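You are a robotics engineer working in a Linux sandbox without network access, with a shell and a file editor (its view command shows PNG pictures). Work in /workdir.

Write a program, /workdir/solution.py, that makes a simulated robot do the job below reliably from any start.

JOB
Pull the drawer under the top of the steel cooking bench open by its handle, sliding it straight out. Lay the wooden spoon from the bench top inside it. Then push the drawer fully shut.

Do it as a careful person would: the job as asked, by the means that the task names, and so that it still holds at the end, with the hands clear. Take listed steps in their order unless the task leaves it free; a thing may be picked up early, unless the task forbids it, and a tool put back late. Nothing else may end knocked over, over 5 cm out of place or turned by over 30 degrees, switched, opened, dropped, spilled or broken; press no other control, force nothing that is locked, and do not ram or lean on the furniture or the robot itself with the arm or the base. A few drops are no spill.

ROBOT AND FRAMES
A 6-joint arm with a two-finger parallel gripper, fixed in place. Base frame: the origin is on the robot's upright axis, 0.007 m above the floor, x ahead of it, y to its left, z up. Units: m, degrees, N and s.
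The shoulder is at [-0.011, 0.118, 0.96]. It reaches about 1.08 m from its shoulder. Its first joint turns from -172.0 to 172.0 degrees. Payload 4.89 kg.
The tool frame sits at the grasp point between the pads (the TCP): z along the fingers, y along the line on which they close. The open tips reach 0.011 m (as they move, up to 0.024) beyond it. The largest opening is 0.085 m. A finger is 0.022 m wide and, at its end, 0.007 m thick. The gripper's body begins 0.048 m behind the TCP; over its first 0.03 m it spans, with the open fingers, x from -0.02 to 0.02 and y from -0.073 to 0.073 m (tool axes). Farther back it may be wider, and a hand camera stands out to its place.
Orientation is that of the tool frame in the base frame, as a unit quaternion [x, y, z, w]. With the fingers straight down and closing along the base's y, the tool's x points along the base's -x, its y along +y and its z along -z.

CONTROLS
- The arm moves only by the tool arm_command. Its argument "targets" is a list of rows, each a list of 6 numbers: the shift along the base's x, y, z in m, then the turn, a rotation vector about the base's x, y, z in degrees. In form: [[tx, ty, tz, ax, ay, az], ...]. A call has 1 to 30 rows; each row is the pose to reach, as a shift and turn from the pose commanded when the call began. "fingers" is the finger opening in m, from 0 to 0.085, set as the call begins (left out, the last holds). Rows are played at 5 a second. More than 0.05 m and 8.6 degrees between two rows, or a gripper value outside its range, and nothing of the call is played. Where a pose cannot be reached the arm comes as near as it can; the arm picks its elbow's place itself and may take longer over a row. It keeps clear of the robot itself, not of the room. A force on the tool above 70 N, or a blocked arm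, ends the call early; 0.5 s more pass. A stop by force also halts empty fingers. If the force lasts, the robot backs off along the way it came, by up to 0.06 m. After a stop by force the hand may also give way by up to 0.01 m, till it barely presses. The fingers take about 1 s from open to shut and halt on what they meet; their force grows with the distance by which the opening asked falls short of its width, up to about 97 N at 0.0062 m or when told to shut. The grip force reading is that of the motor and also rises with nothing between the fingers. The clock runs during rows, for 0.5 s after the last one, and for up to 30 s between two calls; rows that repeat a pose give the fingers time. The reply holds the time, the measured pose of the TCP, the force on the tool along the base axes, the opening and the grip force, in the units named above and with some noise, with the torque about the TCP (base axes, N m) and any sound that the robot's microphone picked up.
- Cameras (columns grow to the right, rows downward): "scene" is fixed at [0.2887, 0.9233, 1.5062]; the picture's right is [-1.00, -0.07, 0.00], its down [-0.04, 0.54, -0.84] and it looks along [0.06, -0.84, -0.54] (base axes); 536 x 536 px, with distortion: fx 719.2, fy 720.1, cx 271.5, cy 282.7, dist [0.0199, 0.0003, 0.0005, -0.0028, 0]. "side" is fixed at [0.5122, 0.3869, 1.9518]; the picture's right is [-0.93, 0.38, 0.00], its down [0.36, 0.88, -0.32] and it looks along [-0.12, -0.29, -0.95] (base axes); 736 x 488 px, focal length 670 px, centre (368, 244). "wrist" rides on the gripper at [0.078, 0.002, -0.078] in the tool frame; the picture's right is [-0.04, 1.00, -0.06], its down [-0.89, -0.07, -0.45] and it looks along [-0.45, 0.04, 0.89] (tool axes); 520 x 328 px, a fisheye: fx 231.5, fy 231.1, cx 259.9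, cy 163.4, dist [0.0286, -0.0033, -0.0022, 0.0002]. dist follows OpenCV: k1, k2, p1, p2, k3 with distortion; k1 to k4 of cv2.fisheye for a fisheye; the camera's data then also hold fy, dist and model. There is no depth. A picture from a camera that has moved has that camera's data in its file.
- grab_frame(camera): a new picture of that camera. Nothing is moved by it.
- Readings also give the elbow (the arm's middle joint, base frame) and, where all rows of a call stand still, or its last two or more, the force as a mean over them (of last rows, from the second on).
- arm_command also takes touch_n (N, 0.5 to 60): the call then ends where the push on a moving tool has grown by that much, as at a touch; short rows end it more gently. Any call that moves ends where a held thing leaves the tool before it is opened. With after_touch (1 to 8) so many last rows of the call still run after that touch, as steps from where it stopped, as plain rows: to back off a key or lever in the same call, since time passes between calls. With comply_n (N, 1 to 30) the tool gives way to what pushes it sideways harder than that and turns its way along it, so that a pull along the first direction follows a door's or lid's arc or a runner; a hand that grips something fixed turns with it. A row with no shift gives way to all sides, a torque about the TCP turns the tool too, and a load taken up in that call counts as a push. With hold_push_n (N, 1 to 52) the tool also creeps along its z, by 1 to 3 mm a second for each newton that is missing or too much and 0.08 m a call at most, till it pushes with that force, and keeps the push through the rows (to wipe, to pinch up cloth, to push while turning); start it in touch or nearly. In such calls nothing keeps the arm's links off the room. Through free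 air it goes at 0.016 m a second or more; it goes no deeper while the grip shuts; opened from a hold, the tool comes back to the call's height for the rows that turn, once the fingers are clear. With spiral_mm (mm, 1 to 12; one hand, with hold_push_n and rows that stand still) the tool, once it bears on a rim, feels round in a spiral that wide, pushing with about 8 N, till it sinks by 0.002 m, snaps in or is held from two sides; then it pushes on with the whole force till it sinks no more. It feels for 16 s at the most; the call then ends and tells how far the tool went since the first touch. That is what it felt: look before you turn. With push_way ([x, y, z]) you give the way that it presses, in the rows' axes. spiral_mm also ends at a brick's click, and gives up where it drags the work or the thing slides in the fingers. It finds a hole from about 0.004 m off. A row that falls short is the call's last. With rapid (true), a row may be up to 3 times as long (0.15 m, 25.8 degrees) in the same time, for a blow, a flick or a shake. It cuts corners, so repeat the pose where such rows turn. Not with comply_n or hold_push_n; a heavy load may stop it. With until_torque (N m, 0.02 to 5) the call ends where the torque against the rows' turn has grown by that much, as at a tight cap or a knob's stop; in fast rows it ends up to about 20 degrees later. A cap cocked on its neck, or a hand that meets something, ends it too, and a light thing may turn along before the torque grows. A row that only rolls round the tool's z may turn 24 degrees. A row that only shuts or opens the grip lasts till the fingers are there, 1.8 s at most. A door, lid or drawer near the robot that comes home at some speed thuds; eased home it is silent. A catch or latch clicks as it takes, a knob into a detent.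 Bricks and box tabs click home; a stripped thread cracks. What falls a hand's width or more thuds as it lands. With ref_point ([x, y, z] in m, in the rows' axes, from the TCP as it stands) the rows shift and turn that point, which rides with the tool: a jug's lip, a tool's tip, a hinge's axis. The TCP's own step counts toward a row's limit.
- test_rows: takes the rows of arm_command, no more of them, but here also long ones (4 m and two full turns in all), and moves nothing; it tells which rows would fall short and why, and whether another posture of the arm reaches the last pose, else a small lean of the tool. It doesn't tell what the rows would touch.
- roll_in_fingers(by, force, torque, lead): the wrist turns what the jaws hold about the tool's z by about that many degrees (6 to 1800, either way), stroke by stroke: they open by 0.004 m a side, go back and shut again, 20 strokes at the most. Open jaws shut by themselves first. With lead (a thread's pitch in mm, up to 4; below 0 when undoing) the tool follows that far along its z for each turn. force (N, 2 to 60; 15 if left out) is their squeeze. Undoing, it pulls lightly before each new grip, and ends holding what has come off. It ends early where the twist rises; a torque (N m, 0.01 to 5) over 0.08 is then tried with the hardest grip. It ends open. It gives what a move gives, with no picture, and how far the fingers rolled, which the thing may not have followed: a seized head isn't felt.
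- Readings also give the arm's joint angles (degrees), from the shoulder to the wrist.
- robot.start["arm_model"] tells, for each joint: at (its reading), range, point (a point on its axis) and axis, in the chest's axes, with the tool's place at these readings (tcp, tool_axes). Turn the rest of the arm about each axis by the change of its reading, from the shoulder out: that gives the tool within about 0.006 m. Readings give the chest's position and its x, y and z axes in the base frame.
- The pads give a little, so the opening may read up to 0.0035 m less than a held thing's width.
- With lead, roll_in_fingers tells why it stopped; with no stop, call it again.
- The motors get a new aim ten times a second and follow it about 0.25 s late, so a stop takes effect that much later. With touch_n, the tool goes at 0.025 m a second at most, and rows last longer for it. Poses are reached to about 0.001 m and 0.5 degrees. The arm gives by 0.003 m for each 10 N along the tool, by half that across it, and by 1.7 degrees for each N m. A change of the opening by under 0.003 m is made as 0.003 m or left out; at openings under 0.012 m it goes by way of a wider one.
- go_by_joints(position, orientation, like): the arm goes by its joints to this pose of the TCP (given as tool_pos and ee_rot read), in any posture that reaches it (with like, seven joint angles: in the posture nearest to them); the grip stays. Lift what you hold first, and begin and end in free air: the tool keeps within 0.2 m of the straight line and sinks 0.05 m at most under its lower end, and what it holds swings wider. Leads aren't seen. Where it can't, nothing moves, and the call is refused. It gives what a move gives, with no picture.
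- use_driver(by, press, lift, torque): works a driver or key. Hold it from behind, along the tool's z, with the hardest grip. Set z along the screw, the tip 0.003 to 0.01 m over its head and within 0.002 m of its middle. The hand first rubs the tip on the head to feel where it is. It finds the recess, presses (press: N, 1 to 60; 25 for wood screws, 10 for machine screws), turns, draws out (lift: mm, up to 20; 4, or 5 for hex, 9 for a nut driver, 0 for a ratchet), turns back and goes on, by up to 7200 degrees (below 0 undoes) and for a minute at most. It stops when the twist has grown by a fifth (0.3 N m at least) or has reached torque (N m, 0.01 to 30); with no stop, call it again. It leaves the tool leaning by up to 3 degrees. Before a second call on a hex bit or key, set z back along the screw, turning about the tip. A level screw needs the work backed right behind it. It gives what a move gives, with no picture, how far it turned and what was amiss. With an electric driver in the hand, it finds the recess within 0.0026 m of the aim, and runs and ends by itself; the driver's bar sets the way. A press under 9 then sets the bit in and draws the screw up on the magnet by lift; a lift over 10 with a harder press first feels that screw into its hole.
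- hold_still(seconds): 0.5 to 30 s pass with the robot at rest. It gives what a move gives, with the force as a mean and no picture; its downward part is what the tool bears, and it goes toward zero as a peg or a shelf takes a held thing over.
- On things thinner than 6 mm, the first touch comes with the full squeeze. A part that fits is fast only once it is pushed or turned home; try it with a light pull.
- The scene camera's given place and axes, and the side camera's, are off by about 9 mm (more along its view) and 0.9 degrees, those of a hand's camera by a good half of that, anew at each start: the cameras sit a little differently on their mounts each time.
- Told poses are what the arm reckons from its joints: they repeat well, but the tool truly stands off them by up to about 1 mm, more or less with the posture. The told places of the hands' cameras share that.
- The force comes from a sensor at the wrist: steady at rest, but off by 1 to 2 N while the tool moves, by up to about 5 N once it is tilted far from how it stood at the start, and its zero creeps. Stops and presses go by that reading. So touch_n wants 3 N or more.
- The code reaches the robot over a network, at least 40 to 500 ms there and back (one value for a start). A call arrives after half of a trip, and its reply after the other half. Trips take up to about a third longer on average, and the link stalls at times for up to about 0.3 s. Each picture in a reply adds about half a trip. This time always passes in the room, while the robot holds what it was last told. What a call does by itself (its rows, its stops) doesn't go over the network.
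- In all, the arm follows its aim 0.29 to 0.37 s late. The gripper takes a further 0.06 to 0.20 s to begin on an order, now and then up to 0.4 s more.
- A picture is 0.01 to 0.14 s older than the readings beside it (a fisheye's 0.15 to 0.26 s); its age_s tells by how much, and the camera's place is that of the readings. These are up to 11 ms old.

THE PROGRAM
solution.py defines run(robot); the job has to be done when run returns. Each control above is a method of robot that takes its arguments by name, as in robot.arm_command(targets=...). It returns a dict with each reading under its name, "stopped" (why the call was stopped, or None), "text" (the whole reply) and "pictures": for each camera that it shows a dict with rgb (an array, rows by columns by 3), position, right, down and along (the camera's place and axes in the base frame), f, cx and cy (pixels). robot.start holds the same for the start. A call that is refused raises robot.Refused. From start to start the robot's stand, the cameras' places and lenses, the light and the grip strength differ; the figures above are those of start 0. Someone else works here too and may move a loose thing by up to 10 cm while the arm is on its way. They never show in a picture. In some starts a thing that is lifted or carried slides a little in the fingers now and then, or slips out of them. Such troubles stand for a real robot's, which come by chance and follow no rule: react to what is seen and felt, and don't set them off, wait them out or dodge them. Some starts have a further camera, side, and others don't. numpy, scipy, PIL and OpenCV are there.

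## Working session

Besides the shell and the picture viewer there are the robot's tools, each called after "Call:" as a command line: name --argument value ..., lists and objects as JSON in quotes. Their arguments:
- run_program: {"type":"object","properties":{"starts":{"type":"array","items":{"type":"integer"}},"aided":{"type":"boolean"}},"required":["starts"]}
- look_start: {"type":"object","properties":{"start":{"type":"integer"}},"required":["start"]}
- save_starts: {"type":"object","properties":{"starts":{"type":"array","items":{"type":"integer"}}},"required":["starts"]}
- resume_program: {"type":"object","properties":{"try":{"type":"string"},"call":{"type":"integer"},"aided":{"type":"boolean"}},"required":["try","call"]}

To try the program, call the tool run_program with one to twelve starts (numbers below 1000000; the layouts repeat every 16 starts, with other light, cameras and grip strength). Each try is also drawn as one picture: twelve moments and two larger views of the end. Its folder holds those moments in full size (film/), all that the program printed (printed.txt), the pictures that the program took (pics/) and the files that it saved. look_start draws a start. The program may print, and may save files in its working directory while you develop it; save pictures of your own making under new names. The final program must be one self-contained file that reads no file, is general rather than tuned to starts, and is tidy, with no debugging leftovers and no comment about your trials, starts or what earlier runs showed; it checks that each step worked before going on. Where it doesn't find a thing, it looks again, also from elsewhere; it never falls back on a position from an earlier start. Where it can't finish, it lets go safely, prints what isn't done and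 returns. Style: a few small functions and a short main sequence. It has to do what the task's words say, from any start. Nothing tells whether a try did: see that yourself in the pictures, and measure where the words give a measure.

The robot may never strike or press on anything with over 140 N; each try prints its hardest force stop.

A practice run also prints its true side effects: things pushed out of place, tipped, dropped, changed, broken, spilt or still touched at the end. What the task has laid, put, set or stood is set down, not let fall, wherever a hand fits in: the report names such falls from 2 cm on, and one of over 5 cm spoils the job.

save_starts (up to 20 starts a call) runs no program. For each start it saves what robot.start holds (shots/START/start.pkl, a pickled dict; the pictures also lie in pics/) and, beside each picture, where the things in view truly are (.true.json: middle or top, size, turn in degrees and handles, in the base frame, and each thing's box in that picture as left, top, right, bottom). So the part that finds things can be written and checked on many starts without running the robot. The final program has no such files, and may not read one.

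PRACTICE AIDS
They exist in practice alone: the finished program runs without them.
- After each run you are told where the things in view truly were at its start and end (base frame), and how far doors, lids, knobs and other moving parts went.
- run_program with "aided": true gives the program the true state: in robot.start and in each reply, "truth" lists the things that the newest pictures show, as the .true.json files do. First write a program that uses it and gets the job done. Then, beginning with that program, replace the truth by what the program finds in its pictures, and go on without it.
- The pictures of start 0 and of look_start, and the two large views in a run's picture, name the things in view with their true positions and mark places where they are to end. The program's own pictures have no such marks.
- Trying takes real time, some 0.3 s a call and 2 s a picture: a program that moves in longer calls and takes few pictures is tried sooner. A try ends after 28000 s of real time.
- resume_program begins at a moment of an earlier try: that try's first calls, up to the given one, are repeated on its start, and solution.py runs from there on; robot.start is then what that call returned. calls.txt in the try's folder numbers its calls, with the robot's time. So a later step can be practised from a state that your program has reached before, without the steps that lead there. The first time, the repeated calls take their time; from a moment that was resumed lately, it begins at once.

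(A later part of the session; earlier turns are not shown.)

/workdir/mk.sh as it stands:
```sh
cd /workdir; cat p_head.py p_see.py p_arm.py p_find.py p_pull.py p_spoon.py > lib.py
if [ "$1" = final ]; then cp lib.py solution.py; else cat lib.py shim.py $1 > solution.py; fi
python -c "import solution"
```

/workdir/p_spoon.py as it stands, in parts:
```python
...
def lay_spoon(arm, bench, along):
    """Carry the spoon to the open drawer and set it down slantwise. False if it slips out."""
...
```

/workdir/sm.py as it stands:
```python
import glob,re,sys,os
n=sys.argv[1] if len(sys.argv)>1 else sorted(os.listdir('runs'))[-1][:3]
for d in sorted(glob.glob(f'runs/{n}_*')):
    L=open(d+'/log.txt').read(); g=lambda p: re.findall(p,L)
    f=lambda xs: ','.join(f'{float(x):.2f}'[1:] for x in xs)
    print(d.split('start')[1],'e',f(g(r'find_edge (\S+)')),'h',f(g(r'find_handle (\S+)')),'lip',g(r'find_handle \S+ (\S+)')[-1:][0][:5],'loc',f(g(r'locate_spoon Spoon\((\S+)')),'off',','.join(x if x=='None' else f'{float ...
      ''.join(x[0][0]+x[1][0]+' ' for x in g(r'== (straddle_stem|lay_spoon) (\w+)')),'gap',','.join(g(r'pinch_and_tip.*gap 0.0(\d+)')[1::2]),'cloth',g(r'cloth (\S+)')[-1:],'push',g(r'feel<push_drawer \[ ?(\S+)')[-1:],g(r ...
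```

```bash
cd /workdir && python sm.py 026; grep -A200 'locate_spoon' runs/026_start171/log.txt | grep 'locate\|pinch\|lay_spoon\|stem_off\|feel<strad' | cut -c1-170; echo; grep 'push_drawer' runs/026_start167/log.txt | cut -c1-150; wc -l p_*.py
```

```text
160 e .78 h .73,.67,.66 lip 0.030 loc .94,.89 off -2 s0 lT  gap  cloth [] push ['0.0483'] ['click'] [] 
161 e .64 h .39,.62,.52 lip 0.032 loc .92,.90 off -1 s0 lT  gap  cloth [] push ['0.0459'] ['click'] [] 
162 e .46 h .63,.71,.54 lip 0.016 loc .87,.90 off 4 s0 lT  gap  cloth [] push ['0.0458'] ['click'] [] 
163 e .59 h .44,.78,.65 lip 0.032 loc .90,.93 off 6 s0 lT  gap  cloth [] push ['0.0453'] ['click'] [] 
164 e .60 h .37,.74,.57 lip 0.024 loc .93,.88 off -7 s0 lT  gap  cloth [] push ['0.0433'] ['click'] [] 
165 e .63 h .59,.77,.64 lip 0.032 loc .93,.88 off 6 s0 lT  gap  cloth [] push ['0.049'] ['click'] [] 
166 e .60 h .67,.78,.70 lip 0.034 loc .93,.93 off 9 s0 lT  gap  cloth [] push ['0.0436'] ['click'] [] 
167 e .85 h .70,.77,.64 lip 0.024 loc .93,.85 off 7 s0 lT  gap  cloth [] push ['0.0473'] ['click'] [] 
168 e .71 h .47,.76,.66 lip 0.030 loc .93,.90 off 5 s0 lT  gap  cloth [] push ['0.049'] ['click'] [] 
169 e .75 h .63,.75,.64 lip 0.032 loc .91,.91 off 4 s0 lT  gap  cloth [] push ['0.045'] ['click'] [] 
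170 e .63 h .51,.69,.70 lip 0.032 loc .91,.92 off 4 s0 lT  gap  cloth [] push ['0.0474'] ['click'] [] 
171 e .54 h .67,.60,.60 lip 0.032 loc .93,.93,.94,.88 off 4,5,4 s0 lF s0 s0 lT  gap  cloth [] push ['0.0464'] ['click'] [] {'the held thing left the tool; the comman'}
== locate_spoon Spoon(0.93 [ 0.5504 -0.5999  0.9016] 84.0)
125.6 feel<straddle_stem [-0.0504  0.0775  0.0291] F [ 0.3 -0.1  0.5] gap 0.0447 [-56  34  78 112  90  40]
== stem_offset 0.0045
133.2 feel<straddle_stem [-0.05    0.0745  0.0245] F [ 0.4 -0.1  0.9] gap 0.0227 [-56  35  78 112  90  40] stopped in row 8: the force on the tool changed by as much as w
136.1 pinch_and_lift<stow_spoon [-0.0469  0.0747  0.0328] F [ 0.2 -0.1 -0.7] gap 0.0125 [-55  32  82 119  94  41]
138.1 pinch_and_lift<stow_spoon [-0.0501  0.0751  0.0902] F [ 0.  -0.2 -0.1] gap 0.012 [-53  29  80 118  99  42]
138.8 lay_spoon<stow_spoon [-0.0466  0.0743  0.0906] F [-0.1 -0.2  0.3] gap 0.0 [-53  28  81 118  99  42] stopped in row 1: the held thing left the tool; the commanded po
== lay_spoon False
== locate_spoon Spoon(0.93 [ 0.5479 -0.5951  0.9016] 84.0)
152.9 feel<straddle_stem [-0.0473  0.0812  0.03  ] F [ 0.6 -0.1  0.1] gap 0.0452 [-56  34  79 113  90  40]
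== stem_offset 0.0048
161.0 feel<straddle_stem [-0.0465  0.0789  0.0246] F [ 0.1 -0.3  0.6] gap 0.0232 [-56  34  79 113  90  40] stopped in row 10: the force on the tool changed by as much as 
163.9 pinch_and_lift<stow_spoon [-0.0437  0.0785  0.0324] F [ 0.4 -0.1 -0.4] gap 0.012 [-55  32  83 120  94  41]
165.9 pinch_and_lift<stow_spoon [-0.0459  0.0792  0.0899] F [ 0.1 -0.1  0.1] gap 0.0 [-53  28  82 119  99  42] stopped in row 5: the held thing left the tool; the command
== locate_spoon Spoon(0.94 [ 0.5431 -0.5947  0.9016] 82.6)
180.4 feel<straddle_stem [-0.045   0.0831  0.0299] F [0.3 0.  0.6] gap 0.0452 [-56  33  80 113  90  40]
== stem_offset 0.0045
188.3 feel<straddle_stem [-0.0454  0.0812  0.0243] F [0.5 0.2 0.9] gap 0.0232 [-56  34  80 113  90  41] stopped in row 9: the force on the tool changed by as much as was 
191.3 pinch_and_lift<stow_spoon [-0.042   0.0804  0.0327] F [ 0.2 -0.2 -0.9] gap 0.0125 [-55  32  83 120  94  42]
193.2 pinch_and_lift<stow_spoon [-0.0449  0.0815  0.0889] F [ 0.6 -0.4 -0.5] gap 0.0125 [-53  28  82 119  99  43]
194.8 lay_spoon<stow_spoon [0.0195 0.0467 0.0887] F [-0.3 -0.   0. ] gap 0.0125 [-47  27  83 118 100  49]
198.1 lay_spoon<stow_spoon [ 0.2166 -0.0573  0.089 ] F [-0.5  0.   0.3] gap 0.0125 [-29  36  65  95 100 123]
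200.9 lay_spoon<stow_spoon [ 0.2167 -0.0576 -0.1026] F [ 0.3 -0.5 -0.1] gap 0.012 [-32  43  84 126  91 119]
206.7 feel<lay_spoon [ 0.2162 -0.0574 -0.1558] F [0.6 0.2 0.9] gap 0.012 [-32  48  84 131  92 120] stopped in row 26: the force on the tool changed by as much as was aske
208.9 fingers<lay_spoon [ 0.2161 -0.0574 -0.1557] F [0.2 0.1 0.2] gap 0.0348 [-32  48  84 131  91 119]
== lay_spoon True
== locate_spoon Spoon(0.88 [ 0.6308 -0.3058  0.7236] 28.8)

174.4 swing<push_drawer [0.4071 0.0293 0.1493] F [-0.5 -0.3 -0.1] gap 0.0852 [-24  -6 110 104  90  25]
176.2 swing<push_drawer [0.4622 0.04   0.1193] F [-0.   0.1  0.3] gap 0.0852 [-22 -12 119 108  90  27]
177.2 swing<push_drawer [0.4618 0.0397 0.1204] F [ 0.2  0.1 -0.1] gap 0.0852 [-22 -11 119 107  90  27]
179.3 move<push_drawer [ 0.4623  0.0396 -0.0413] F [-0.2 -0.1 -0.2] gap 0.0 [-17   3 142 159  99  32]
182.5 feel<push_drawer [ 0.4233  0.04   -0.042 ] F [ 0.1 -0.2  0.3] gap 0.0 [-20   6 139 160  98  28] stopped in row 12: the force on the tool changed
189.2 push_drawer<shut_drawer [ 0.0871  0.0404 -0.0426] F [1.1 0.  0.1] gap 0.0 [-35  36  94 145  94  14]
194.3 feel<push_drawer [ 0.0473  0.0403 -0.0427] F [2.8 1.1 0.7] gap 0.0 [-36  40  86 141  94  14] heard: click stopped in row 22: the force on the to
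195.5 move<push_drawer [ 0.0865  0.0405 -0.0421] F [-0.  -0.4  0.1] gap 0.0 [-35  36  94 146  94  14]
197.8 move<push_drawer [0.1269 0.0402 0.1374] F [-0.1  0.1  0.1] gap 0.0 [-34  20  89 124  94  15]
== push_drawer None
  115 p_arm.py
   93 p_find.py
   82 p_head.py
  122 p_pull.py
  114 p_see.py
  166 p_spoon.py
  692 total
```

```bash
cd /workdir && ls runs | tail -3 && sh mk.sh final && sed -n 1,85p solution.py && sed -n '/^def stow_spoon/,$p' solution.py
```

```text
026_start169
026_start170
026_start171
"""Open the drawer under the bench top, lay the wooden spoon in it and push it shut."""
from collections import namedtuple
from contextlib import suppress

import cv2
import numpy as np
from scipy.optimize import least_squares, minimize
from scipy.spatial.transform import Rotation
from scipy.stats import gmean

UP = np.array([0.0, 0.0, 1.0])

# The hand (m): the shut tips' reach beyond the TCP, half a finger's width, the room that it needs.
TIP, HALF_FINGER = 0.0245, 0.011
HAND_OUTLINE = np.array([(0.115, 0.035), (0.115, -0.035), (0, 0.075), (0, -0.075), (-0.08, 0)])
# Shape of the spoon (m): half its length, its stem's thickness, its middle's height as it lies.
SPOON_HALF, STEM, SPOON_RISE = 0.15, 0.012, 0.009
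# Shape of the drawer (m). Drops are measured down from the bench top.
HANDLE_HALF, HANDLE_DEPTH, HANDLE_HEIGHT, HANDLE_DROP = 0.18, 0.033, 0.024, 0.049
FRONT_HALF, FRONT_THICK, FRONT_DROP, BOTTOM_DROP = 0.23, 0.018, 0.044, 0.19
INSIDE_HALF, FLOOR_DROP = 0.19, 0.178
# How far the handle's lip stands out from the bench's edge (m): shut, open enough, wide open.
SHUT_LIP, OPEN_LIP, WIDE_LIP = 0.027, 0.32, 0.4
CARRY_TILT = 12         # degrees; keeps the bowl off the bench even if the spoon sags in the grip
WORKTOP = 0.9           # a usual worktop's height; it only aims the first looks
OVERHEAD = 1.24         # at this height the hand passes over what stands on a worktop

Spoon = namedtuple("Spoon", "score centre angle")   # the angle points from the bowl along the stem


class Failed(Exception):
    """A step did not work, and the job cannot go on."""


def heading(angle):
    return np.array([np.cos(angle), np.sin(angle), 0.0])


def bearing(vector):
    return np.arctan2(vector[1], vector[0])


def tool_axes(fingers, camera_side):
    """Tool orientation from its z (along the fingers) and its x (toward the hand camera)."""
    return np.column_stack([camera_side, np.cross(fingers, camera_side), fingers])


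def pitched(axes, degrees):
    """These tool axes, with the finger tips swung away from the camera's side."""
    return axes @ Rotation.from_euler("y", -degrees, degrees=True).as_matrix()


def tip_drop(axes):
    """How far the lowest corner of the shut tips lies under the TCP."""
    return -TIP * axes[2, 2] + HALF_FINGER * abs(axes[2, 0])


def offset(pose, origin):
    """The row (shift, turn in degrees) that leads from one (position, axes) to another."""
    turn = Rotation.from_matrix(pose[1] @ origin[1].T).as_rotvec(degrees=True)
    return np.r_[pose[0] - origin[0], turn]


class Bench:
    """Frame on the top's front edge, over the drawer's middle; out is the way the drawer opens."""

    def __init__(self, origin, angle, lip=None):
        self.origin, self.angle = origin, angle
        self.out, self.side = heading(angle), heading(angle + np.pi / 2)
        self.lip = lip      # how far out the handle's lip stands

    def at(self, out, side, up):
        return self.origin + out * self.out + side * self.side + up * UP

    def local(self, point):
        return np.array([self.out, self.side, UP]) @ (point - self.origin)

    def robot_side(self):
        """1 or -1: the side of the drawer on which the robot stands."""
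        return np.copysign(1.0, -self.origin @ self.side)


# ---------------------------------------------------------------- seeing

class View:
def stow_spoon(arm, bench):
    """Lay the spoon in the drawer and see it there. If it slips out, take it up again."""
    spoon = locate_spoon(arm, bench)
    for _ in range(6):
        along = straddle_stem(arm, bench, spoon)
        laid = along is not None and pinch_and_lift(arm, along) and lay_spoon(arm, bench, along)
        arm.line(np.r_[arm.pos[:2], bench.origin[2] + 0.11])
        spoon = locate_spoon(arm, bench)
        if laid and in_drawer(bench, spoon.centre):
            return
        if not free_grips(bench, spoon):
            break
    if not in_drawer(bench, spoon.centre):
        raise Failed("the spoon could not be brought into the drawer")
    print("Not done as asked: the spoon fell into the drawer and could not be taken up again.")


# ---------------------------------------------------------------- the job

def let_go(arm):
    """Set down what the hand carries, open it and draw it back."""
    with suppress(arm.robot.Refused):
        if holds_spoon(arm):
            arm.feel(arm.pos - 0.28 * UP, speed=0.02)
        arm.fingers(min(arm.gap + 0.016, 0.085))
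        arm.feel(arm.pos - 0.05 * arm.axes[:, 2], 15, 0.025)
        arm.feel(np.r_[arm.pos[:2], max(arm.pos[2], WORKTOP + 0.15)], 15, 0.025)


def run(robot):
    arm = Arm(robot)
    to_do = ["pull the drawer open", "lay the spoon in it", "push the drawer shut"]
    try:
        bench = find_bench(arm)
        for step in (open_drawer, stow_spoon, shut_drawer):
            step(arm, bench)
            to_do.pop(0)
        print("The spoon lies in the drawer, and the drawer is shut.")
    except (Failed, robot.Refused) as reason:
        print(f"Stopped: {reason}. Not done: {', '.join(to_do)}.")
        let_go(arm)
```

View /workdir/runs/026_start171/film.png

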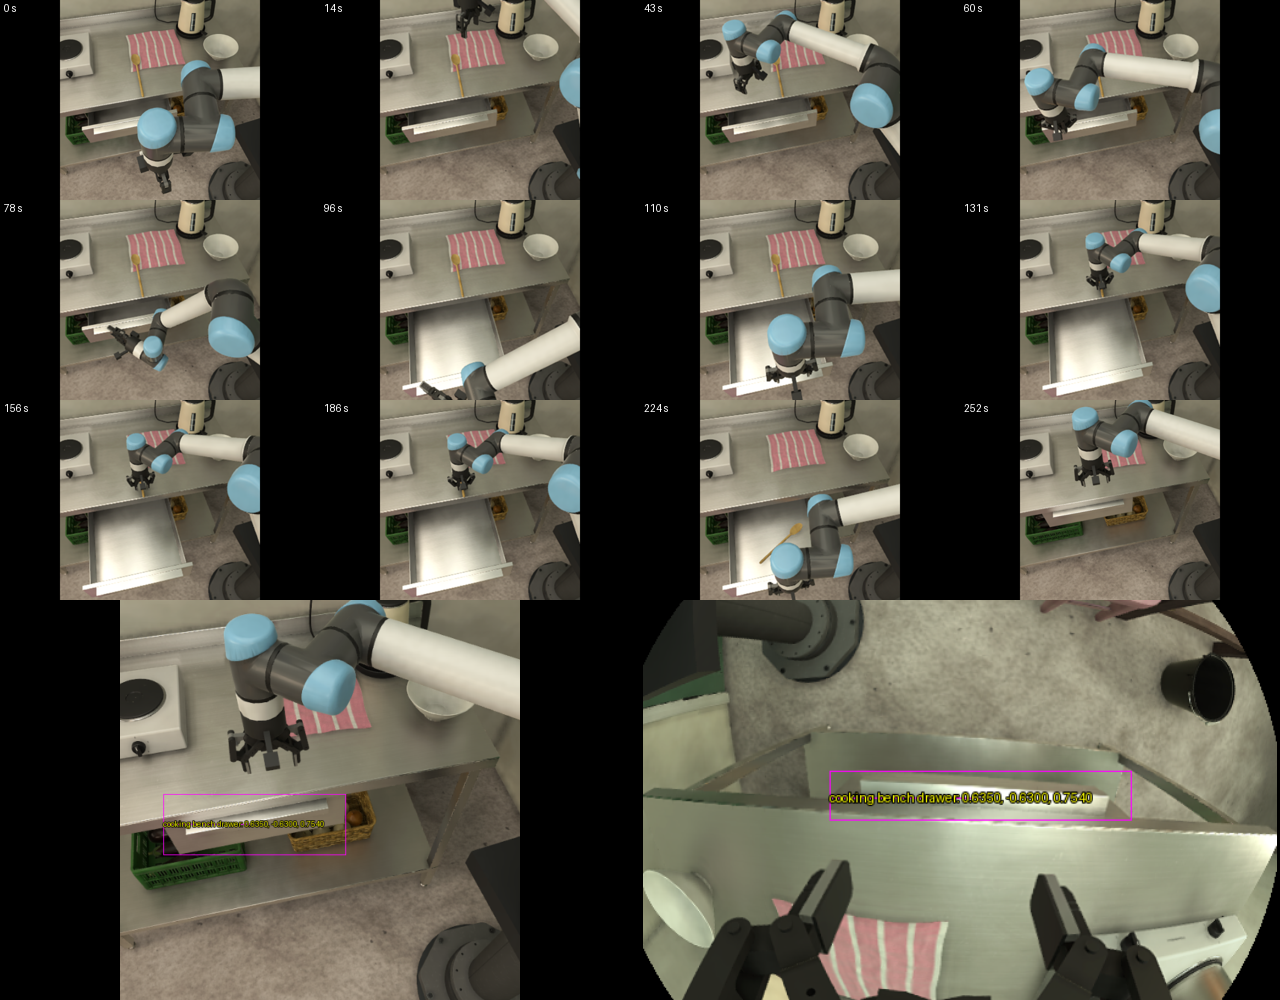

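```bash
cd /workdir && python - <<'E'
def sub(f,a,b):
    s=open(f).read(); assert s.count(a)==1,(f,a); open(f,'w').write(s.replace(a,b))
sub('p_spoon.py','''and lay_spoon(arm, bench, along)
''','''and lay_spoon(arm, bench, along)
        if along is not None and not laid:
            print("The spoon left the fingers; looking for it again.")
''')
E
sh mk.sh final; awk 'length>100{print FILENAME": "FNR}' solution.py; grep -n 'open(\|pickle\|truth\|_log' solution.py; md5sum solution.py
```

```text
c2fce835b6bcdda64b7b1704d583ac77  solution.py
```

Call:
run_program --starts '[204,205,206,207,208,209,210,211,212,213,214,215]'

```text
start 204: the program ran to its end; ended at 206 s after 79 calls; force stops 0; side effects: none; picture: runs/027_start204/film.png
truly, at the start (base frame, m): cooking bench drawer middle [0.74, 0.111, 0.764], slid to 0.0706 (shut 0.0, open 0.495); wooden spoon middle [0.718, 0.014, 0.912], turned -48.0 degrees; dish cloth middle [0.749, -0.2, 0.905], its own corners [[0.764, 0.02, 0.905], [0.537, -0.179, 0.906], [0.733, -0.411, 0.905], [0.96, -0.211, 0.905]], 100% lying open; noodle bowl middle [0.442, -0.302, 0.945], turned -97.0 degrees
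truly, at the end (base frame, m): cooking bench drawer middle [0.787, 0.059, 0.764], slid to -0.0 (shut 0.0, open 0.495); wooden spoon middle [0.799, 0.018, 0.731], turned -101.0 degrees
truly, parts that move: cooking bench drawer slides from 0 (shut) to 495 (open) mm: 70.6 at the start, -0 to 370.9 on the way, -0 at the end; right hot plate heat dial turns from 210 (shut) to 0 (open) degrees: 210 at the start, 210 to 210 on the way, 210 at the end
The spoon lies in the drawer, and the drawer is shut.

start 205: the program ran to its end; ended at 196 s after 79 calls; force stops 0; side effects: none; picture: runs/027_start205/film.png
truly, at the start (base frame, m): cooking bench drawer middle [0.943, -0.031, 0.758], slid to 0.0 (shut 0.0, open 0.495); wooden spoon middle [0.875, -0.076, 0.906], turned -48.0 degrees; noodle bowl middle [0.598, -0.414, 0.943], turned -43.0 degrees; dish cloth middle [0.908, -0.291, 0.898], its own corners [[0.921, -0.07, 0.899], [0.695, -0.27, 0.899], [0.893, -0.501, 0.898], [1.119, -0.3, 0.898]], 100% lying open
truly, at the end (base frame, m): cooking bench drawer middle [0.943, -0.031, 0.758], slid to -0.0 (shut 0.0, open 0.495); wooden spoon middle [0.95, -0.077, 0.724], turned -102.0 degrees
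truly, parts that move: cooking bench drawer slides from 0 (shut) to 495 (open) mm: 0 at the start, 0 to 367.1 on the way, -0 at the end; right hot plate heat dial turns from 210 (shut) to 0 (open) degrees: 210 at the start, 210 to 210 on the way, 210 at the end
The spoon lies in the drawer, and the drawer is shut.

start 206: the program ran to its end; ended at 197 s after 79 calls; force stops 0; side effects: none; picture: runs/027_start206/film.png
truly, at the start (base frame, m): cooking bench drawer middle [0.642, -0.537, 0.756], slid to 0.0693 (shut 0.0, open 0.495); wooden spoon middle [0.556, -0.585, 0.904], turned -96.0 degrees
truly, at the end (base frame, m): cooking bench drawer middle [0.635, -0.606, 0.756], slid to -0.0 (shut 0.0, open 0.495); wooden spoon middle [0.614, -0.644, 0.722], turned -150.0 degrees; right hot plate heat dial middle [0.895, -0.665, 0.939], turned to 210.0 degrees (shut 210.0, open 0.0)
truly, parts that move: cooking bench drawer slides from 0 (shut) to 495 (open) mm: 69.3 at the start, -0 to 368.2 on the way, -0 at the end; right hot plate heat dial turns from 210 (shut) to 0 (open) degrees: 210 at the start, 210 to 210 on the way, 210 at the end; left hot plate heat dial turns from 210 (shut) to 0 (open) degrees: 210 at the start, 210 to 210 on the way, 210 at the end
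The spoon lies in the drawer, and the drawer is shut.

start 207: the program ran to its end; ended at 193 s after 79 calls; force stops 0; side effects: none; picture: runs/027_start207/film.png
truly, at the start (base frame, m): cooking bench drawer middle [0.619, -0.499, 0.768], slid to 0.0485 (shut 0.0, open 0.495); wooden spoon middle [0.543, -0.544, 0.916], turned -83.0 degrees; noodle bowl middle [0.1, -0.607, 0.953], turned -93.0 degrees
truly, at the end (base frame, m): cooking bench drawer middle [0.624, -0.548, 0.768], slid to -0.0 (shut 0.0, open 0.495); wooden spoon middle [0.608, -0.597, 0.734], turned -138.0 degrees
truly, parts that move: cooking bench drawer slides from 0 (shut) to 495 (open) mm: 48.5 at the start, -0 to 360.7 on the way, -0 at the end; right hot plate heat dial turns from 210 (shut) to 0 (open) degrees: 210 at the start, 210 to 210 on the way, 210 at the end; left hot plate heat dial turns from 210 (shut) to 0 (open) degrees: 210 at the start, 210 to 210 on the way, 210 at the end
The spoon lies in the drawer, and the drawer is shut.

start 208: the program ran to its end; ended at 209 s after 79 calls; force stops 0; side effects: none; picture: runs/027_start208/film.png
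truly, at the start (base frame, m): cooking bench drawer middle [0.644, 0.026, 0.754], slid to 0.086 (shut 0.0, open 0.495); wooden spoon middle [0.631, -0.082, 0.902], turned -49.0 degrees; dish cloth middle [0.658, -0.298, 0.894], its own corners [[0.677, -0.078, 0.894], [0.447, -0.272, 0.895], [0.638, -0.508, 0.894], [0.869, -0.312, 0.894]], 100% lying open; noodle bowl middle [0.371, -0.41, 0.934], turned 6.0 degrees; kettle lid middle [0.544, -0.555, 1.108], turned to -0.0 degrees (shut 0.0, open 82.0); kettle switch middle [0.441, -0.516, 0.931], turned to 0.0 degrees (shut 0.0, open 14.0); kettle middle [0.523, -0.573, 1.007], turned -139.0 degrees; kettle base middle [0.546, -0.552, 0.905], turned -139.0 degrees; kettle base plug middle [0.791, -0.558, 1.113], turned -139.0 degrees
truly, at the end (base frame, m): cooking bench drawer middle [0.7, -0.039, 0.754], slid to -0.0 (shut 0.0, open 0.495); wooden spoon middle [0.713, -0.075, 0.72], turned -103.0 degrees; right hot plate heat dial middle [0.921, 0.111, 0.937], turned to 210.0 degrees (shut 210.0, open 0.0)
truly, parts that move: cooking bench drawer slides from 0 (shut) to 495 (open) mm: 86 at the start, -0 to 330.6 on the way, -0 at the end; kettle lid turns from 0 (shut) to 82 (open) degrees: -0 at the start, -0 to -0 on the way, -0 at the end; kettle switch turns from 0 (shut) to 14 (open) degrees: 0 at the start, 0 to 0 on the way, 0 at the end; right hot plate heat dial turns from 210 (shut) to 0 (open) degrees: 210 at the start, 210 to 210 on the way, 210 at the end; left hot plate heat dial turns from 210 (shut) to 0 (open) degrees: 210 at the start, 210 to 210 on the way, 210 at the end
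The spoon lies in the drawer, and the drawer is shut.

start 209: the program ran to its end; ended at 182 s after 79 calls; force stops 0; side effects: none; picture: runs/027_start209/film.png
truly, at the start (base frame, m): cooking bench drawer middle [0.606, -0.561, 0.766], slid to 0.0 (shut 0.0, open 0.495); wooden spoon middle [0.527, -0.541, 0.914], turned -96.0 degrees; noodle bowl middle [0.152, -0.502, 0.949], turned -112.0 degrees
truly, at the end (base frame, m): cooking bench drawer middle [0.606, -0.561, 0.766], slid to -0.0 (shut 0.0, open 0.495); wooden spoon middle [0.571, -0.595, 0.732], turned -151.0 degrees
truly, parts that move: cooking bench drawer slides from 0 (shut) to 495 (open) mm: 0 at the start, 0 to 358.3 on the way, -0 at the end; right hot plate heat dial turns from 210 (shut) to 0 (open) degrees: 210 at the start, 210 to 210 on the way, 210 at the end; left hot plate heat dial turns from 210 (shut) to 0 (open) degrees: 210 at the start, 210 to 210 on the way, 210 at the end
The spoon lies in the drawer, and the drawer is shut.

start 210: the program ran to its end; ended at 205 s after 97 calls; force stops 0; side effects: none; picture: runs/027_start210/film.png
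truly, at the start (base frame, m): cooking bench drawer middle [0.699, -0.551, 0.765], slid to 0.0928 (shut 0.0, open 0.495); wooden spoon middle [0.613, -0.625, 0.913], turned -94.0 degrees; noodle bowl middle [0.182, -0.677, 0.948], turned -122.0 degrees
truly, at the end (base frame, m): cooking bench drawer middle [0.692, -0.644, 0.765], slid to -0.0 (shut 0.0, open 0.495); wooden spoon middle [0.688, -0.686, 0.731], turned -39.0 degrees
truly, parts that move: cooking bench drawer slides from 0 (shut) to 495 (open) mm: 92.8 at the start, -0 to 373.2 on the way, -0 at the end; right hot plate heat dial turns from 210 (shut) to 0 (open) degrees: 210 at the start, 210 to 210 on the way, 210 at the end
The spoon left the fingers; looking for it again.
The spoon lies in the drawer, and the drawer is shut.

start 211: the program ran to its end; ended at 186 s after 80 calls; force stops 0; side effects: none; picture: runs/027_start211/film.png
truly, at the start (base frame, m): cooking bench drawer middle [0.481, -0.629, 0.753], slid to 0.0 (shut 0.0, open 0.495); wooden spoon middle [0.402, -0.607, 0.901], turned -97.0 degrees; noodle bowl middle [0.009, -0.633, 0.938], turned -47.0 degrees; kettle switch middle [-0.046, -0.758, 0.93], turned to 0.0 degrees (shut 0.0, open 14.0); kettle lid middle [-0.006, -0.861, 1.107], turned to -0.0 degrees (shut 0.0, open 82.0); kettle middle [-0.034, -0.857, 1.006], turned 173.0 degrees; dish cloth middle [0.261, -0.772, 0.893], its own corners [[0.437, -0.638, 0.893], [0.138, -0.598, 0.894], [0.092, -0.899, 0.893], [0.393, -0.937, 0.893]], 100% lying open
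truly, at the end (base frame, m): cooking bench drawer middle [0.481, -0.629, 0.753], slid to -0.0 (shut 0.0, open 0.495); wooden spoon middle [0.447, -0.679, 0.719], turned -152.0 degrees
truly, parts that move: cooking bench drawer slides from 0 (shut) to 495 (open) mm: 0 at the start, 0 to 371.5 on the way, -0 at the end; kettle switch turns from 0 (shut) to 14 (open) degrees: 0 at the start, 0 to 0 on the way, 0 at the end; kettle lid turns from 0 (shut) to 82 (open) degrees: -0 at the start, -0 to -0 on the way, -0 at the end; right hot plate heat dial turns from 210 (shut) to 0 (open) degrees: 210 at the start, 210 to 210 on the way, 210 at the end; left hot plate heat dial turns from 210 (shut) to 0 (open) degrees: 210 at the start, 210 to 210 on the way, 210 at the end
The spoon lies in the drawer, and the drawer is shut.

start 212: the program ran to its end; ended at 187 s after 79 calls; force stops 0; side effects: none; picture: runs/027_start212/film.png
truly, at the start (base frame, m): cooking bench drawer middle [0.522, -0.535, 0.766], slid to 0.0 (shut 0.0, open 0.495); wooden spoon middle [0.442, -0.516, 0.914], turned -95.0 degrees
truly, at the end (base frame, m): cooking bench drawer middle [0.522, -0.535, 0.766], slid to -0.0 (shut 0.0, open 0.495); wooden spoon middle [0.503, -0.57, 0.733], turned -149.0 degrees
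truly, parts that move: cooking bench drawer slides from 0 (shut) to 495 (open) mm: 0 at the start, 0 to 363.6 on the way, -0 at the end; right hot plate heat dial turns from 210 (shut) to 0 (open) degrees: 210 at the start, 210 to 210 on the way, 210 at the end; left hot plate heat dial turns from 210 (shut) to 0 (open) degrees: 210 at the start, 210 to 210 on the way, 210 at the end
The spoon lies in the drawer, and the drawer is shut.

start 213: the program ran to its end; ended at 186 s after 79 calls; force stops 0; side effects: none; picture: runs/027_start213/film.png
truly, at the start (base frame, m): cooking bench drawer middle [0.858, 0.061, 0.758], slid to 0.0576 (shut 0.0, open 0.495); wooden spoon middle [0.829, -0.026, 0.906], turned -47.0 degrees; noodle bowl middle [0.519, -0.311, 0.937], turned -66.0 degrees; dish cloth middle [0.863, -0.241, 0.898], its own corners [[0.875, -0.02, 0.898], [0.651, -0.222, 0.899], [0.85, -0.451, 0.898], [1.074, -0.248, 0.898]], 100% lying open
truly, at the end (base frame, m): cooking bench drawer middle [0.897, 0.019, 0.758], slid to -0.0 (shut 0.0, open 0.495); wooden spoon middle [0.916, -0.028, 0.724], turned -102.0 degrees; right hot plate heat dial middle [1.113, 0.176, 0.94], turned to 210.0 degrees (shut 210.0, open 0.0)
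truly, parts that move: cooking bench drawer slides from 0 (shut) to 495 (open) mm: 57.6 at the start, -0 to 368.3 on the way, -0 at the end; left hot plate heat dial turns from 210 (shut) to 0 (open) degrees: 210 at the start, 210 to 210 on the way, 210 at the end; right hot plate heat dial turns from 210 (shut) to 0 (open) degrees: 210 at the start, 210 to 210 on the way, 210 at the end
The spoon lies in the drawer, and the drawer is shut.

start 214: the program ran to its end; ended at 219 s after 80 calls; force stops 0; side effects: none; picture: runs/027_start214/film.png
truly, at the start (base frame, m): cooking bench drawer middle [0.859, 0.079, 0.759], slid to 0.0734 (shut 0.0, open 0.495); wooden spoon middle [0.838, -0.02, 0.908], turned -49.0 degrees
truly, at the end (base frame, m): cooking bench drawer middle [0.907, 0.023, 0.759], slid to -0.0 (shut 0.0, open 0.495); wooden spoon middle [0.934, -0.006, 0.726], turned 6.0 degrees
truly, parts that move: cooking bench drawer slides from 0 (shut) to 495 (open) mm: 73.4 at the start, -0 to 366.7 on the way, -0 at the end; right hot plate heat dial turns from 210 (shut) to 0 (open) degrees: 210 at the start, 210 to 210 on the way, 210 at the end; left hot plate heat dial turns from 210 (shut) to 0 (open) degrees: 210 at the start, 210 to 210 on the way, 210 at the end
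The spoon lies in the drawer, and the drawer is shut.

start 215: the program ran to its end; ended at 198 s after 81 calls; force stops 0; side effects: none; picture: runs/027_start215/film.png
truly, at the start (base frame, m): cooking bench drawer middle [0.883, -0.44, 0.758], slid to 0.0394 (shut 0.0, open 0.495); wooden spoon middle [0.839, -0.512, 0.906], turned -50.0 degrees; noodle bowl middle [0.529, -0.759, 0.94], turned -81.0 degrees
truly, at the end (base frame, m): cooking bench drawer middle [0.908, -0.47, 0.758], slid to -0.0 (shut 0.0, open 0.495); wooden spoon middle [0.921, -0.515, 0.725], turned -105.0 degrees
truly, parts that move: cooking bench drawer slides from 0 (shut) to 495 (open) mm: 39.4 at the start, -0 to 371.9 on the way, -0 at the end; right hot plate heat dial turns from 210 (shut) to 0 (open) degrees: 210 at the start, 210 to 210 on the way, 210 at the end
The spoon lies in the drawer, and the drawer is shut.
```

Call:
run_program --starts '[216,217,218,219,5020,5021,5022,5023,5024,5025,5026,5027]'

```text
start 216: the program ran to its end; ended at 188 s after 80 calls; force stops 0; side effects: none; picture: runs/028_start216/film.png
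truly, at the start (base frame, m): cooking bench drawer middle [0.546, 0.668, 0.77], slid to 0.0 (shut 0.0, open 0.495); wooden spoon middle [0.543, 0.587, 0.918], turned 7.0 degrees
truly, at the end (base frame, m): cooking bench drawer middle [0.546, 0.668, 0.77], slid to -0.0 (shut 0.0, open 0.495); wooden spoon middle [0.585, 0.655, 0.737], turned -48.0 degrees
truly, parts that move: cooking bench drawer slides from 0 (shut) to 495 (open) mm: 0 at the start, 0 to 368.2 on the way, -0 at the end; right hot plate heat dial turns from 210 (shut) to 0 (open) degrees: 210 at the start, 210 to 210 on the way, 210 at the end
The spoon lies in the drawer, and the drawer is shut.

start 217: the program ran to its end; ended at 250 s after 97 calls; force stops 0; side effects: none; picture: runs/028_start217/film.png
truly, at the start (base frame, m): cooking bench drawer middle [0.839, -0.003, 0.759], slid to 0.0363 (shut 0.0, open 0.495); wooden spoon middle [0.798, -0.075, 0.907], turned -46.0 degrees
truly, at the end (base frame, m): cooking bench drawer middle [0.864, -0.029, 0.759], slid to -0.0 (shut 0.0, open 0.495); wooden spoon middle [0.883, -0.062, 0.726], turned -101.0 degrees; right hot plate heat dial middle [1.077, 0.132, 0.942], turned to 210.0 degrees (shut 210.0, open 0.0)
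truly, parts that move: cooking bench drawer slides from 0 (shut) to 495 (open) mm: 36.3 at the start, -0 to 369.7 on the way, -0 at the end; right hot plate heat dial turns from 210 (shut) to 0 (open) degrees: 210 at the start, 210 to 210 on the way, 210 at the end; left hot plate heat dial turns from 210 (shut) to 0 (open) degrees: 210 at the start, 210 to 210 on the way, 210 at the end
The spoon left the fingers; looking for it again.
The spoon lies in the drawer, and the drawer is shut.

start 218: the program ran to its end; ended at 184 s after 79 calls; force stops 0; side effects: none; picture: runs/028_start218/film.png
truly, at the start (base frame, m): cooking bench drawer middle [0.061, -0.746, 0.762], slid to 0.0 (shut 0.0, open 0.495); wooden spoon middle [0.008, -0.683, 0.91], turned -131.0 degrees; dish cloth middle [-0.201, -0.741, 0.902], its own corners [[0.02, -0.728, 0.902], [-0.206, -0.527, 0.903], [-0.412, -0.751, 0.902], [-0.185, -0.951, 0.902]], 100% lying open; noodle bowl middle [-0.348, -0.477, 0.944], turned -104.0 degrees
truly, at the end (base frame, m): cooking bench drawer middle [0.061, -0.746, 0.762], slid to -0.0 (shut 0.0, open 0.495); wooden spoon middle [0.042, -0.793, 0.728], turned -76.0 degrees
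truly, parts that move: cooking bench drawer slides from 0 (shut) to 495 (open) mm: 0 at the start, 0 to 370.6 on the way, -0 at the end; right hot plate heat dial turns from 210 (shut) to 0 (open) degrees: 210 at the start, 210 to 210 on the way, 210 at the end; left hot plate heat dial turns from 210 (shut) to 0 (open) degrees: 210 at the start, 210 to 210 on the way, 210 at the end
The spoon lies in the drawer, and the drawer is shut.

start 219: the program ran to its end; ended at 198 s after 80 calls; force stops 0; side effects: none; picture: runs/028_start219/film.png
truly, at the start (base frame, m): cooking bench drawer middle [0.644, -0.535, 0.754], slid to 0.0958 (shut 0.0, open 0.495); wooden spoon middle [0.556, -0.61, 0.902], turned -96.0 degrees; noodle bowl middle [0.096, -0.604, 0.935], turned -127.0 degrees; kettle switch middle [0.111, -0.771, 0.932], turned to 0.0 degrees (shut 0.0, open 14.0); kettle lid middle [0.153, -0.873, 1.108], turned to -0.0 degrees (shut 0.0, open 82.0); kettle middle [0.126, -0.869, 1.007], turned 174.0 degrees; kettle base middle [0.157, -0.873, 0.905], turned 174.0 degrees; dish cloth middle [0.419, -0.778, 0.894], its own corners [[0.591, -0.64, 0.895], [0.291, -0.607, 0.895], [0.253, -0.909, 0.894], [0.554, -0.94, 0.894]], 100% lying open
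truly, at the end (base frame, m): cooking bench drawer middle [0.635, -0.63, 0.754], slid to -0.0 (shut 0.0, open 0.495); wooden spoon middle [0.606, -0.687, 0.72], turned -151.0 degrees; right hot plate heat dial middle [0.895, -0.687, 0.937], turned to 210.0 degrees (shut 210.0, open 0.0)
truly, parts that move: cooking bench drawer slides from 0 (shut) to 495 (open) mm: 95.8 at the start, -0 to 375.7 on the way, -0 at the end; kettle switch turns from 0 (shut) to 14 (open) degrees: 0 at the start, 0 to 0 on the way, 0 at the end; kettle lid turns from 0 (shut) to 82 (open) degrees: -0 at the start, -0 to -0 on the way, -0 at the end; right hot plate heat dial turns from 210 (shut) to 0 (open) degrees: 210 at the start, 210 to 210 on the way, 210 at the end; left hot plate heat dial turns from 210 (shut) to 0 (open) degrees: 210 at the start, 210 to 210 on the way, 210 at the end
The spoon lies in the drawer, and the drawer is shut.

start 5020: the program ran to its end; ended at 198 s after 79 calls; force stops 0; side effects: none; picture: runs/028_start5020/film.png
truly, at the start (base frame, m): cooking bench drawer middle [0.74, 0.111, 0.764], slid to 0.0706 (shut 0.0, open 0.495); wooden spoon middle [0.718, 0.014, 0.912], turned -48.0 degrees; noodle bowl middle [0.442, -0.302, 0.945], turned -97.0 degrees; kettle lid middle [0.64, -0.46, 1.118], turned to -0.0 degrees (shut 0.0, open 82.0); kettle switch middle [0.536, -0.422, 0.942], turned to 0.0 degrees (shut 0.0, open 14.0); kettle middle [0.619, -0.478, 1.018], turned -138.0 degrees; dish cloth middle [0.749, -0.2, 0.905], its own corners [[0.764, 0.02, 0.905], [0.537, -0.179, 0.906], [0.733, -0.411, 0.905], [0.96, -0.211, 0.905]], 100% lying open; kettle base middle [0.642, -0.457, 0.915], turned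 -138.0 degrees; kettle base plug middle [0.887, -0.458, 1.124], turned -138.0 degrees
truly, at the end (base frame, m): cooking bench drawer middle [0.787, 0.059, 0.764], slid to -0.0 (shut 0.0, open 0.495); wooden spoon middle [0.793, 0.025, 0.731], turned -102.0 degrees
truly, parts that move: cooking bench drawer slides from 0 (shut) to 495 (open) mm: 70.6 at the start, -0 to 355.5 on the way, -0 at the end; kettle lid turns from 0 (shut) to 82 (open) degrees: -0 at the start, -0 to -0 on the way, -0 at the end; kettle switch turns from 0 (shut) to 14 (open) degrees: 0 at the start, 0 to 0 on the way, 0 at the end; right hot plate heat dial turns from 210 (shut) to 0 (open) degrees: 210 at the start, 210 to 210 on the way, 210 at the end
The spoon lies in the drawer, and the drawer is shut.

start 5021: the program ran to its end; ended at 210 s after 80 calls; force stops 0; side effects: none; picture: runs/028_start5021/film.png
truly, at the start (base frame, m): cooking bench drawer middle [0.943, -0.031, 0.758], slid to 0.0 (shut 0.0, open 0.495); wooden spoon middle [0.875, -0.076, 0.906], turned -48.0 degrees
truly, at the end (base frame, m): cooking bench drawer middle [0.943, -0.031, 0.758], slid to -0.0 (shut 0.0, open 0.495); wooden spoon middle [0.957, -0.066, 0.724], turned -103.0 degrees
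truly, parts that move: cooking bench drawer slides from 0 (shut) to 495 (open) mm: 0 at the start, 0 to 368.6 on the way, -0 at the end; right hot plate heat dial turns from 210 (shut) to 0 (open) degrees: 210 at the start, 210 to 210 on the way, 210 at the end; left hot plate heat dial turns from 210 (shut) to 0 (open) degrees: 210 at the start, 210 to 210 on the way, 210 at the end
The spoon lies in the drawer, and the drawer is shut.

start 5022: the program ran to its end; ended at 194 s after 80 calls; force stops 0; side effects: none; picture: runs/028_start5022/film.png
truly, at the start (base frame, m): cooking bench drawer middle [0.642, -0.537, 0.756], slid to 0.0693 (shut 0.0, open 0.495); wooden spoon middle [0.556, -0.585, 0.904], turned -96.0 degrees; noodle bowl middle [0.138, -0.569, 0.937], turned -71.0 degrees; kettle lid middle [0.151, -0.844, 1.11], turned to -0.0 degrees (shut 0.0, open 82.0); kettle switch middle [0.11, -0.741, 0.934], turned to 0.0 degrees (shut 0.0, open 14.0); dish cloth middle [0.417, -0.752, 0.896], its own corners [[0.591, -0.615, 0.897], [0.292, -0.579, 0.897], [0.25, -0.88, 0.896], [0.551, -0.915, 0.896]], 100% lying open; kettle middle [0.124, -0.84, 1.009], turned 174.0 degrees
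truly, at the end (base frame, m): cooking bench drawer middle [0.635, -0.606, 0.756], slid to -0.0 (shut 0.0, open 0.495); wooden spoon middle [0.617, -0.645, 0.722], turned -151.0 degrees
truly, parts that move: cooking bench drawer slides from 0 (shut) to 495 (open) mm: 69.3 at the start, -0 to 373.9 on the way, -0 at the end; kettle lid turns from 0 (shut) to 82 (open) degrees: -0 at the start, -0 to -0 on the way, -0 at the end; kettle switch turns from 0 (shut) to 14 (open) degrees: 0 at the start, 0 to 0 on the way, 0 at the end; right hot plate heat dial turns from 210 (shut) to 0 (open) degrees: 210 at the start, 210 to 210 on the way, 210 at the end; left hot plate heat dial turns from 210 (shut) to 0 (open) degrees: 210 at the start, 210 to 210 on the way, 210 at the end
The spoon lies in the drawer, and the drawer is shut.

start 5023: the program ran to its end; ended at 219 s after 98 calls; force stops 0; side effects: none; picture: runs/028_start5023/film.png
truly, at the start (base frame, m): cooking bench drawer middle [0.619, -0.499, 0.768], slid to 0.0485 (shut 0.0, open 0.495); wooden spoon middle [0.543, -0.544, 0.916], turned -83.0 degrees
truly, at the end (base frame, m): cooking bench drawer middle [0.624, -0.548, 0.768], slid to -0.0 (shut 0.0, open 0.495); wooden spoon middle [0.625, -0.58, 0.734], turned -137.0 degrees; right hot plate heat dial middle [0.891, -0.547, 0.951], turned to 210.0 degrees (shut 210.0, open 0.0)
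truly, parts that move: cooking bench drawer slides from 0 (shut) to 495 (open) mm: 48.5 at the start, -0 to 372.8 on the way, -0 at the end; right hot plate heat dial turns from 210 (shut) to 0 (open) degrees: 210 at the start, 210 to 210 on the way, 210 at the end; left hot plate heat dial turns from 210 (shut) to 0 (open) degrees: 210 at the start, 210 to 210 on the way, 210 at the end
The spoon left the fingers; looking for it again.
The spoon lies in the drawer, and the drawer is shut.

start 5024: the program ran to its end; ended at 184 s after 79 calls; force stops 0; side effects: none; picture: runs/028_start5024/film.png
truly, at the start (base frame, m): cooking bench drawer middle [0.644, 0.026, 0.754], slid to 0.086 (shut 0.0, open 0.495); wooden spoon middle [0.631, -0.082, 0.902], turned -49.0 degrees; dish cloth middle [0.658, -0.298, 0.894], its own corners [[0.677, -0.078, 0.894], [0.447, -0.272, 0.895], [0.638, -0.508, 0.894], [0.869, -0.312, 0.894]], 100% lying open; right hot plate heat dial middle [0.921, 0.111, 0.937], turned to 210.0 degrees (shut 210.0, open 0.0)
truly, at the end (base frame, m): cooking bench drawer middle [0.7, -0.039, 0.754], slid to -0.0 (shut 0.0, open 0.495); wooden spoon middle [0.691, -0.08, 0.72], turned -104.0 degrees
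truly, parts that move: cooking bench drawer slides from 0 (shut) to 495 (open) mm: 86 at the start, -0 to 327.8 on the way, -0 at the end; right hot plate heat dial turns from 210 (shut) to 0 (open) degrees: 210 at the start, 210 to 210 on the way, 210 at the end
The spoon lies in the drawer, and the drawer is shut.

start 5025: the program ran to its end; ended at 193 s after 79 calls; force stops 0; side effects: none; picture: runs/028_start5025/film.png
truly, at the start (base frame, m): cooking bench drawer middle [0.606, -0.561, 0.766], slid to 0.0 (shut 0.0, open 0.495); wooden spoon middle [0.527, -0.541, 0.914], turned -96.0 degrees
truly, at the end (base frame, m): cooking bench drawer middle [0.606, -0.561, 0.766], slid to -0.0 (shut 0.0, open 0.495); wooden spoon middle [0.594, -0.601, 0.732], turned -151.0 degrees; right hot plate heat dial middle [0.867, -0.618, 0.949], turned to 210.0 degrees (shut 210.0, open 0.0)
truly, parts that move: cooking bench drawer slides from 0 (shut) to 495 (open) mm: 0 at the start, 0 to 369.3 on the way, -0 at the end; right hot plate heat dial turns from 210 (shut) to 0 (open) degrees: 210 at the start, 210 to 210 on the way, 210 at the end; left hot plate heat dial turns from 210 (shut) to 0 (open) degrees: 210 at the start, 210 to 210 on the way, 210 at the end
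The spoon lies in the drawer, and the drawer is shut.

start 5026: the program ran to its end; ended at 191 s after 80 calls; force stops 0; side effects: none; picture: runs/028_start5026/film.png
truly, at the start (base frame, m): cooking bench drawer middle [0.699, -0.551, 0.765], slid to 0.0928 (shut 0.0, open 0.495); wooden spoon middle [0.613, -0.625, 0.913], turned -94.0 degrees; noodle bowl middle [0.182, -0.677, 0.948], turned -122.0 degrees; kettle switch middle [0.172, -0.795, 0.942], turned to 0.0 degrees (shut 0.0, open 14.0); kettle lid middle [0.216, -0.896, 1.119], turned to -0.0 degrees (shut 0.0, open 82.0); kettle middle [0.188, -0.894, 1.018], turned 176.0 degrees
truly, at the end (base frame, m): cooking bench drawer middle [0.692, -0.644, 0.765], slid to -0.0 (shut 0.0, open 0.495); wooden spoon middle [0.668, -0.694, 0.731], turned -150.0 degrees
truly, parts that move: cooking bench drawer slides from 0 (shut) to 495 (open) mm: 92.8 at the start, -0 to 372.1 on the way, -0 at the end; kettle switch turns from 0 (shut) to 14 (open) degrees: 0 at the start, 0 to 0 on the way, 0 at the end; kettle lid turns from 0 (shut) to 82 (open) degrees: -0 at the start, -0 to -0 on the way, -0 at the end; right hot plate heat dial turns from 210 (shut) to 0 (open) degrees: 210 at the start, 210 to 210 on the way, 210 at the end; left hot plate heat dial turns from 210 (shut) to 0 (open) degrees: 210 at the start, 210 to 210 on the way, 210 at the end
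The spoon lies in the drawer, and the drawer is shut.

start 5027: the program ran to its end; ended at 215 s after 80 calls; force stops 0; side effects: none; picture: runs/028_start5027/film.png
truly, at the start (base frame, m): cooking bench drawer middle [0.481, -0.629, 0.753], slid to 0.0 (shut 0.0, open 0.495); wooden spoon middle [0.402, -0.607, 0.901], turned -97.0 degrees
truly, at the end (base frame, m): cooking bench drawer middle [0.481, -0.629, 0.753], slid to -0.0 (shut 0.0, open 0.495); wooden spoon middle [0.459, -0.66, 0.719], turned -151.0 degrees
truly, parts that move: cooking bench drawer slides from 0 (shut) to 495 (open) mm: 0 at the start, 0 to 360.2 on the way, -0 at the end; right hot plate heat dial turns from 210 (shut) to 0 (open) degrees: 210 at the start, 210 to 210 on the way, 210 at the end; left hot plate heat dial turns from 210 (shut) to 0 (open) degrees: 210 at the start, 210 to 210 on the way, 210 at the end
The spoon lies in the drawer, and the drawer is shut.
```

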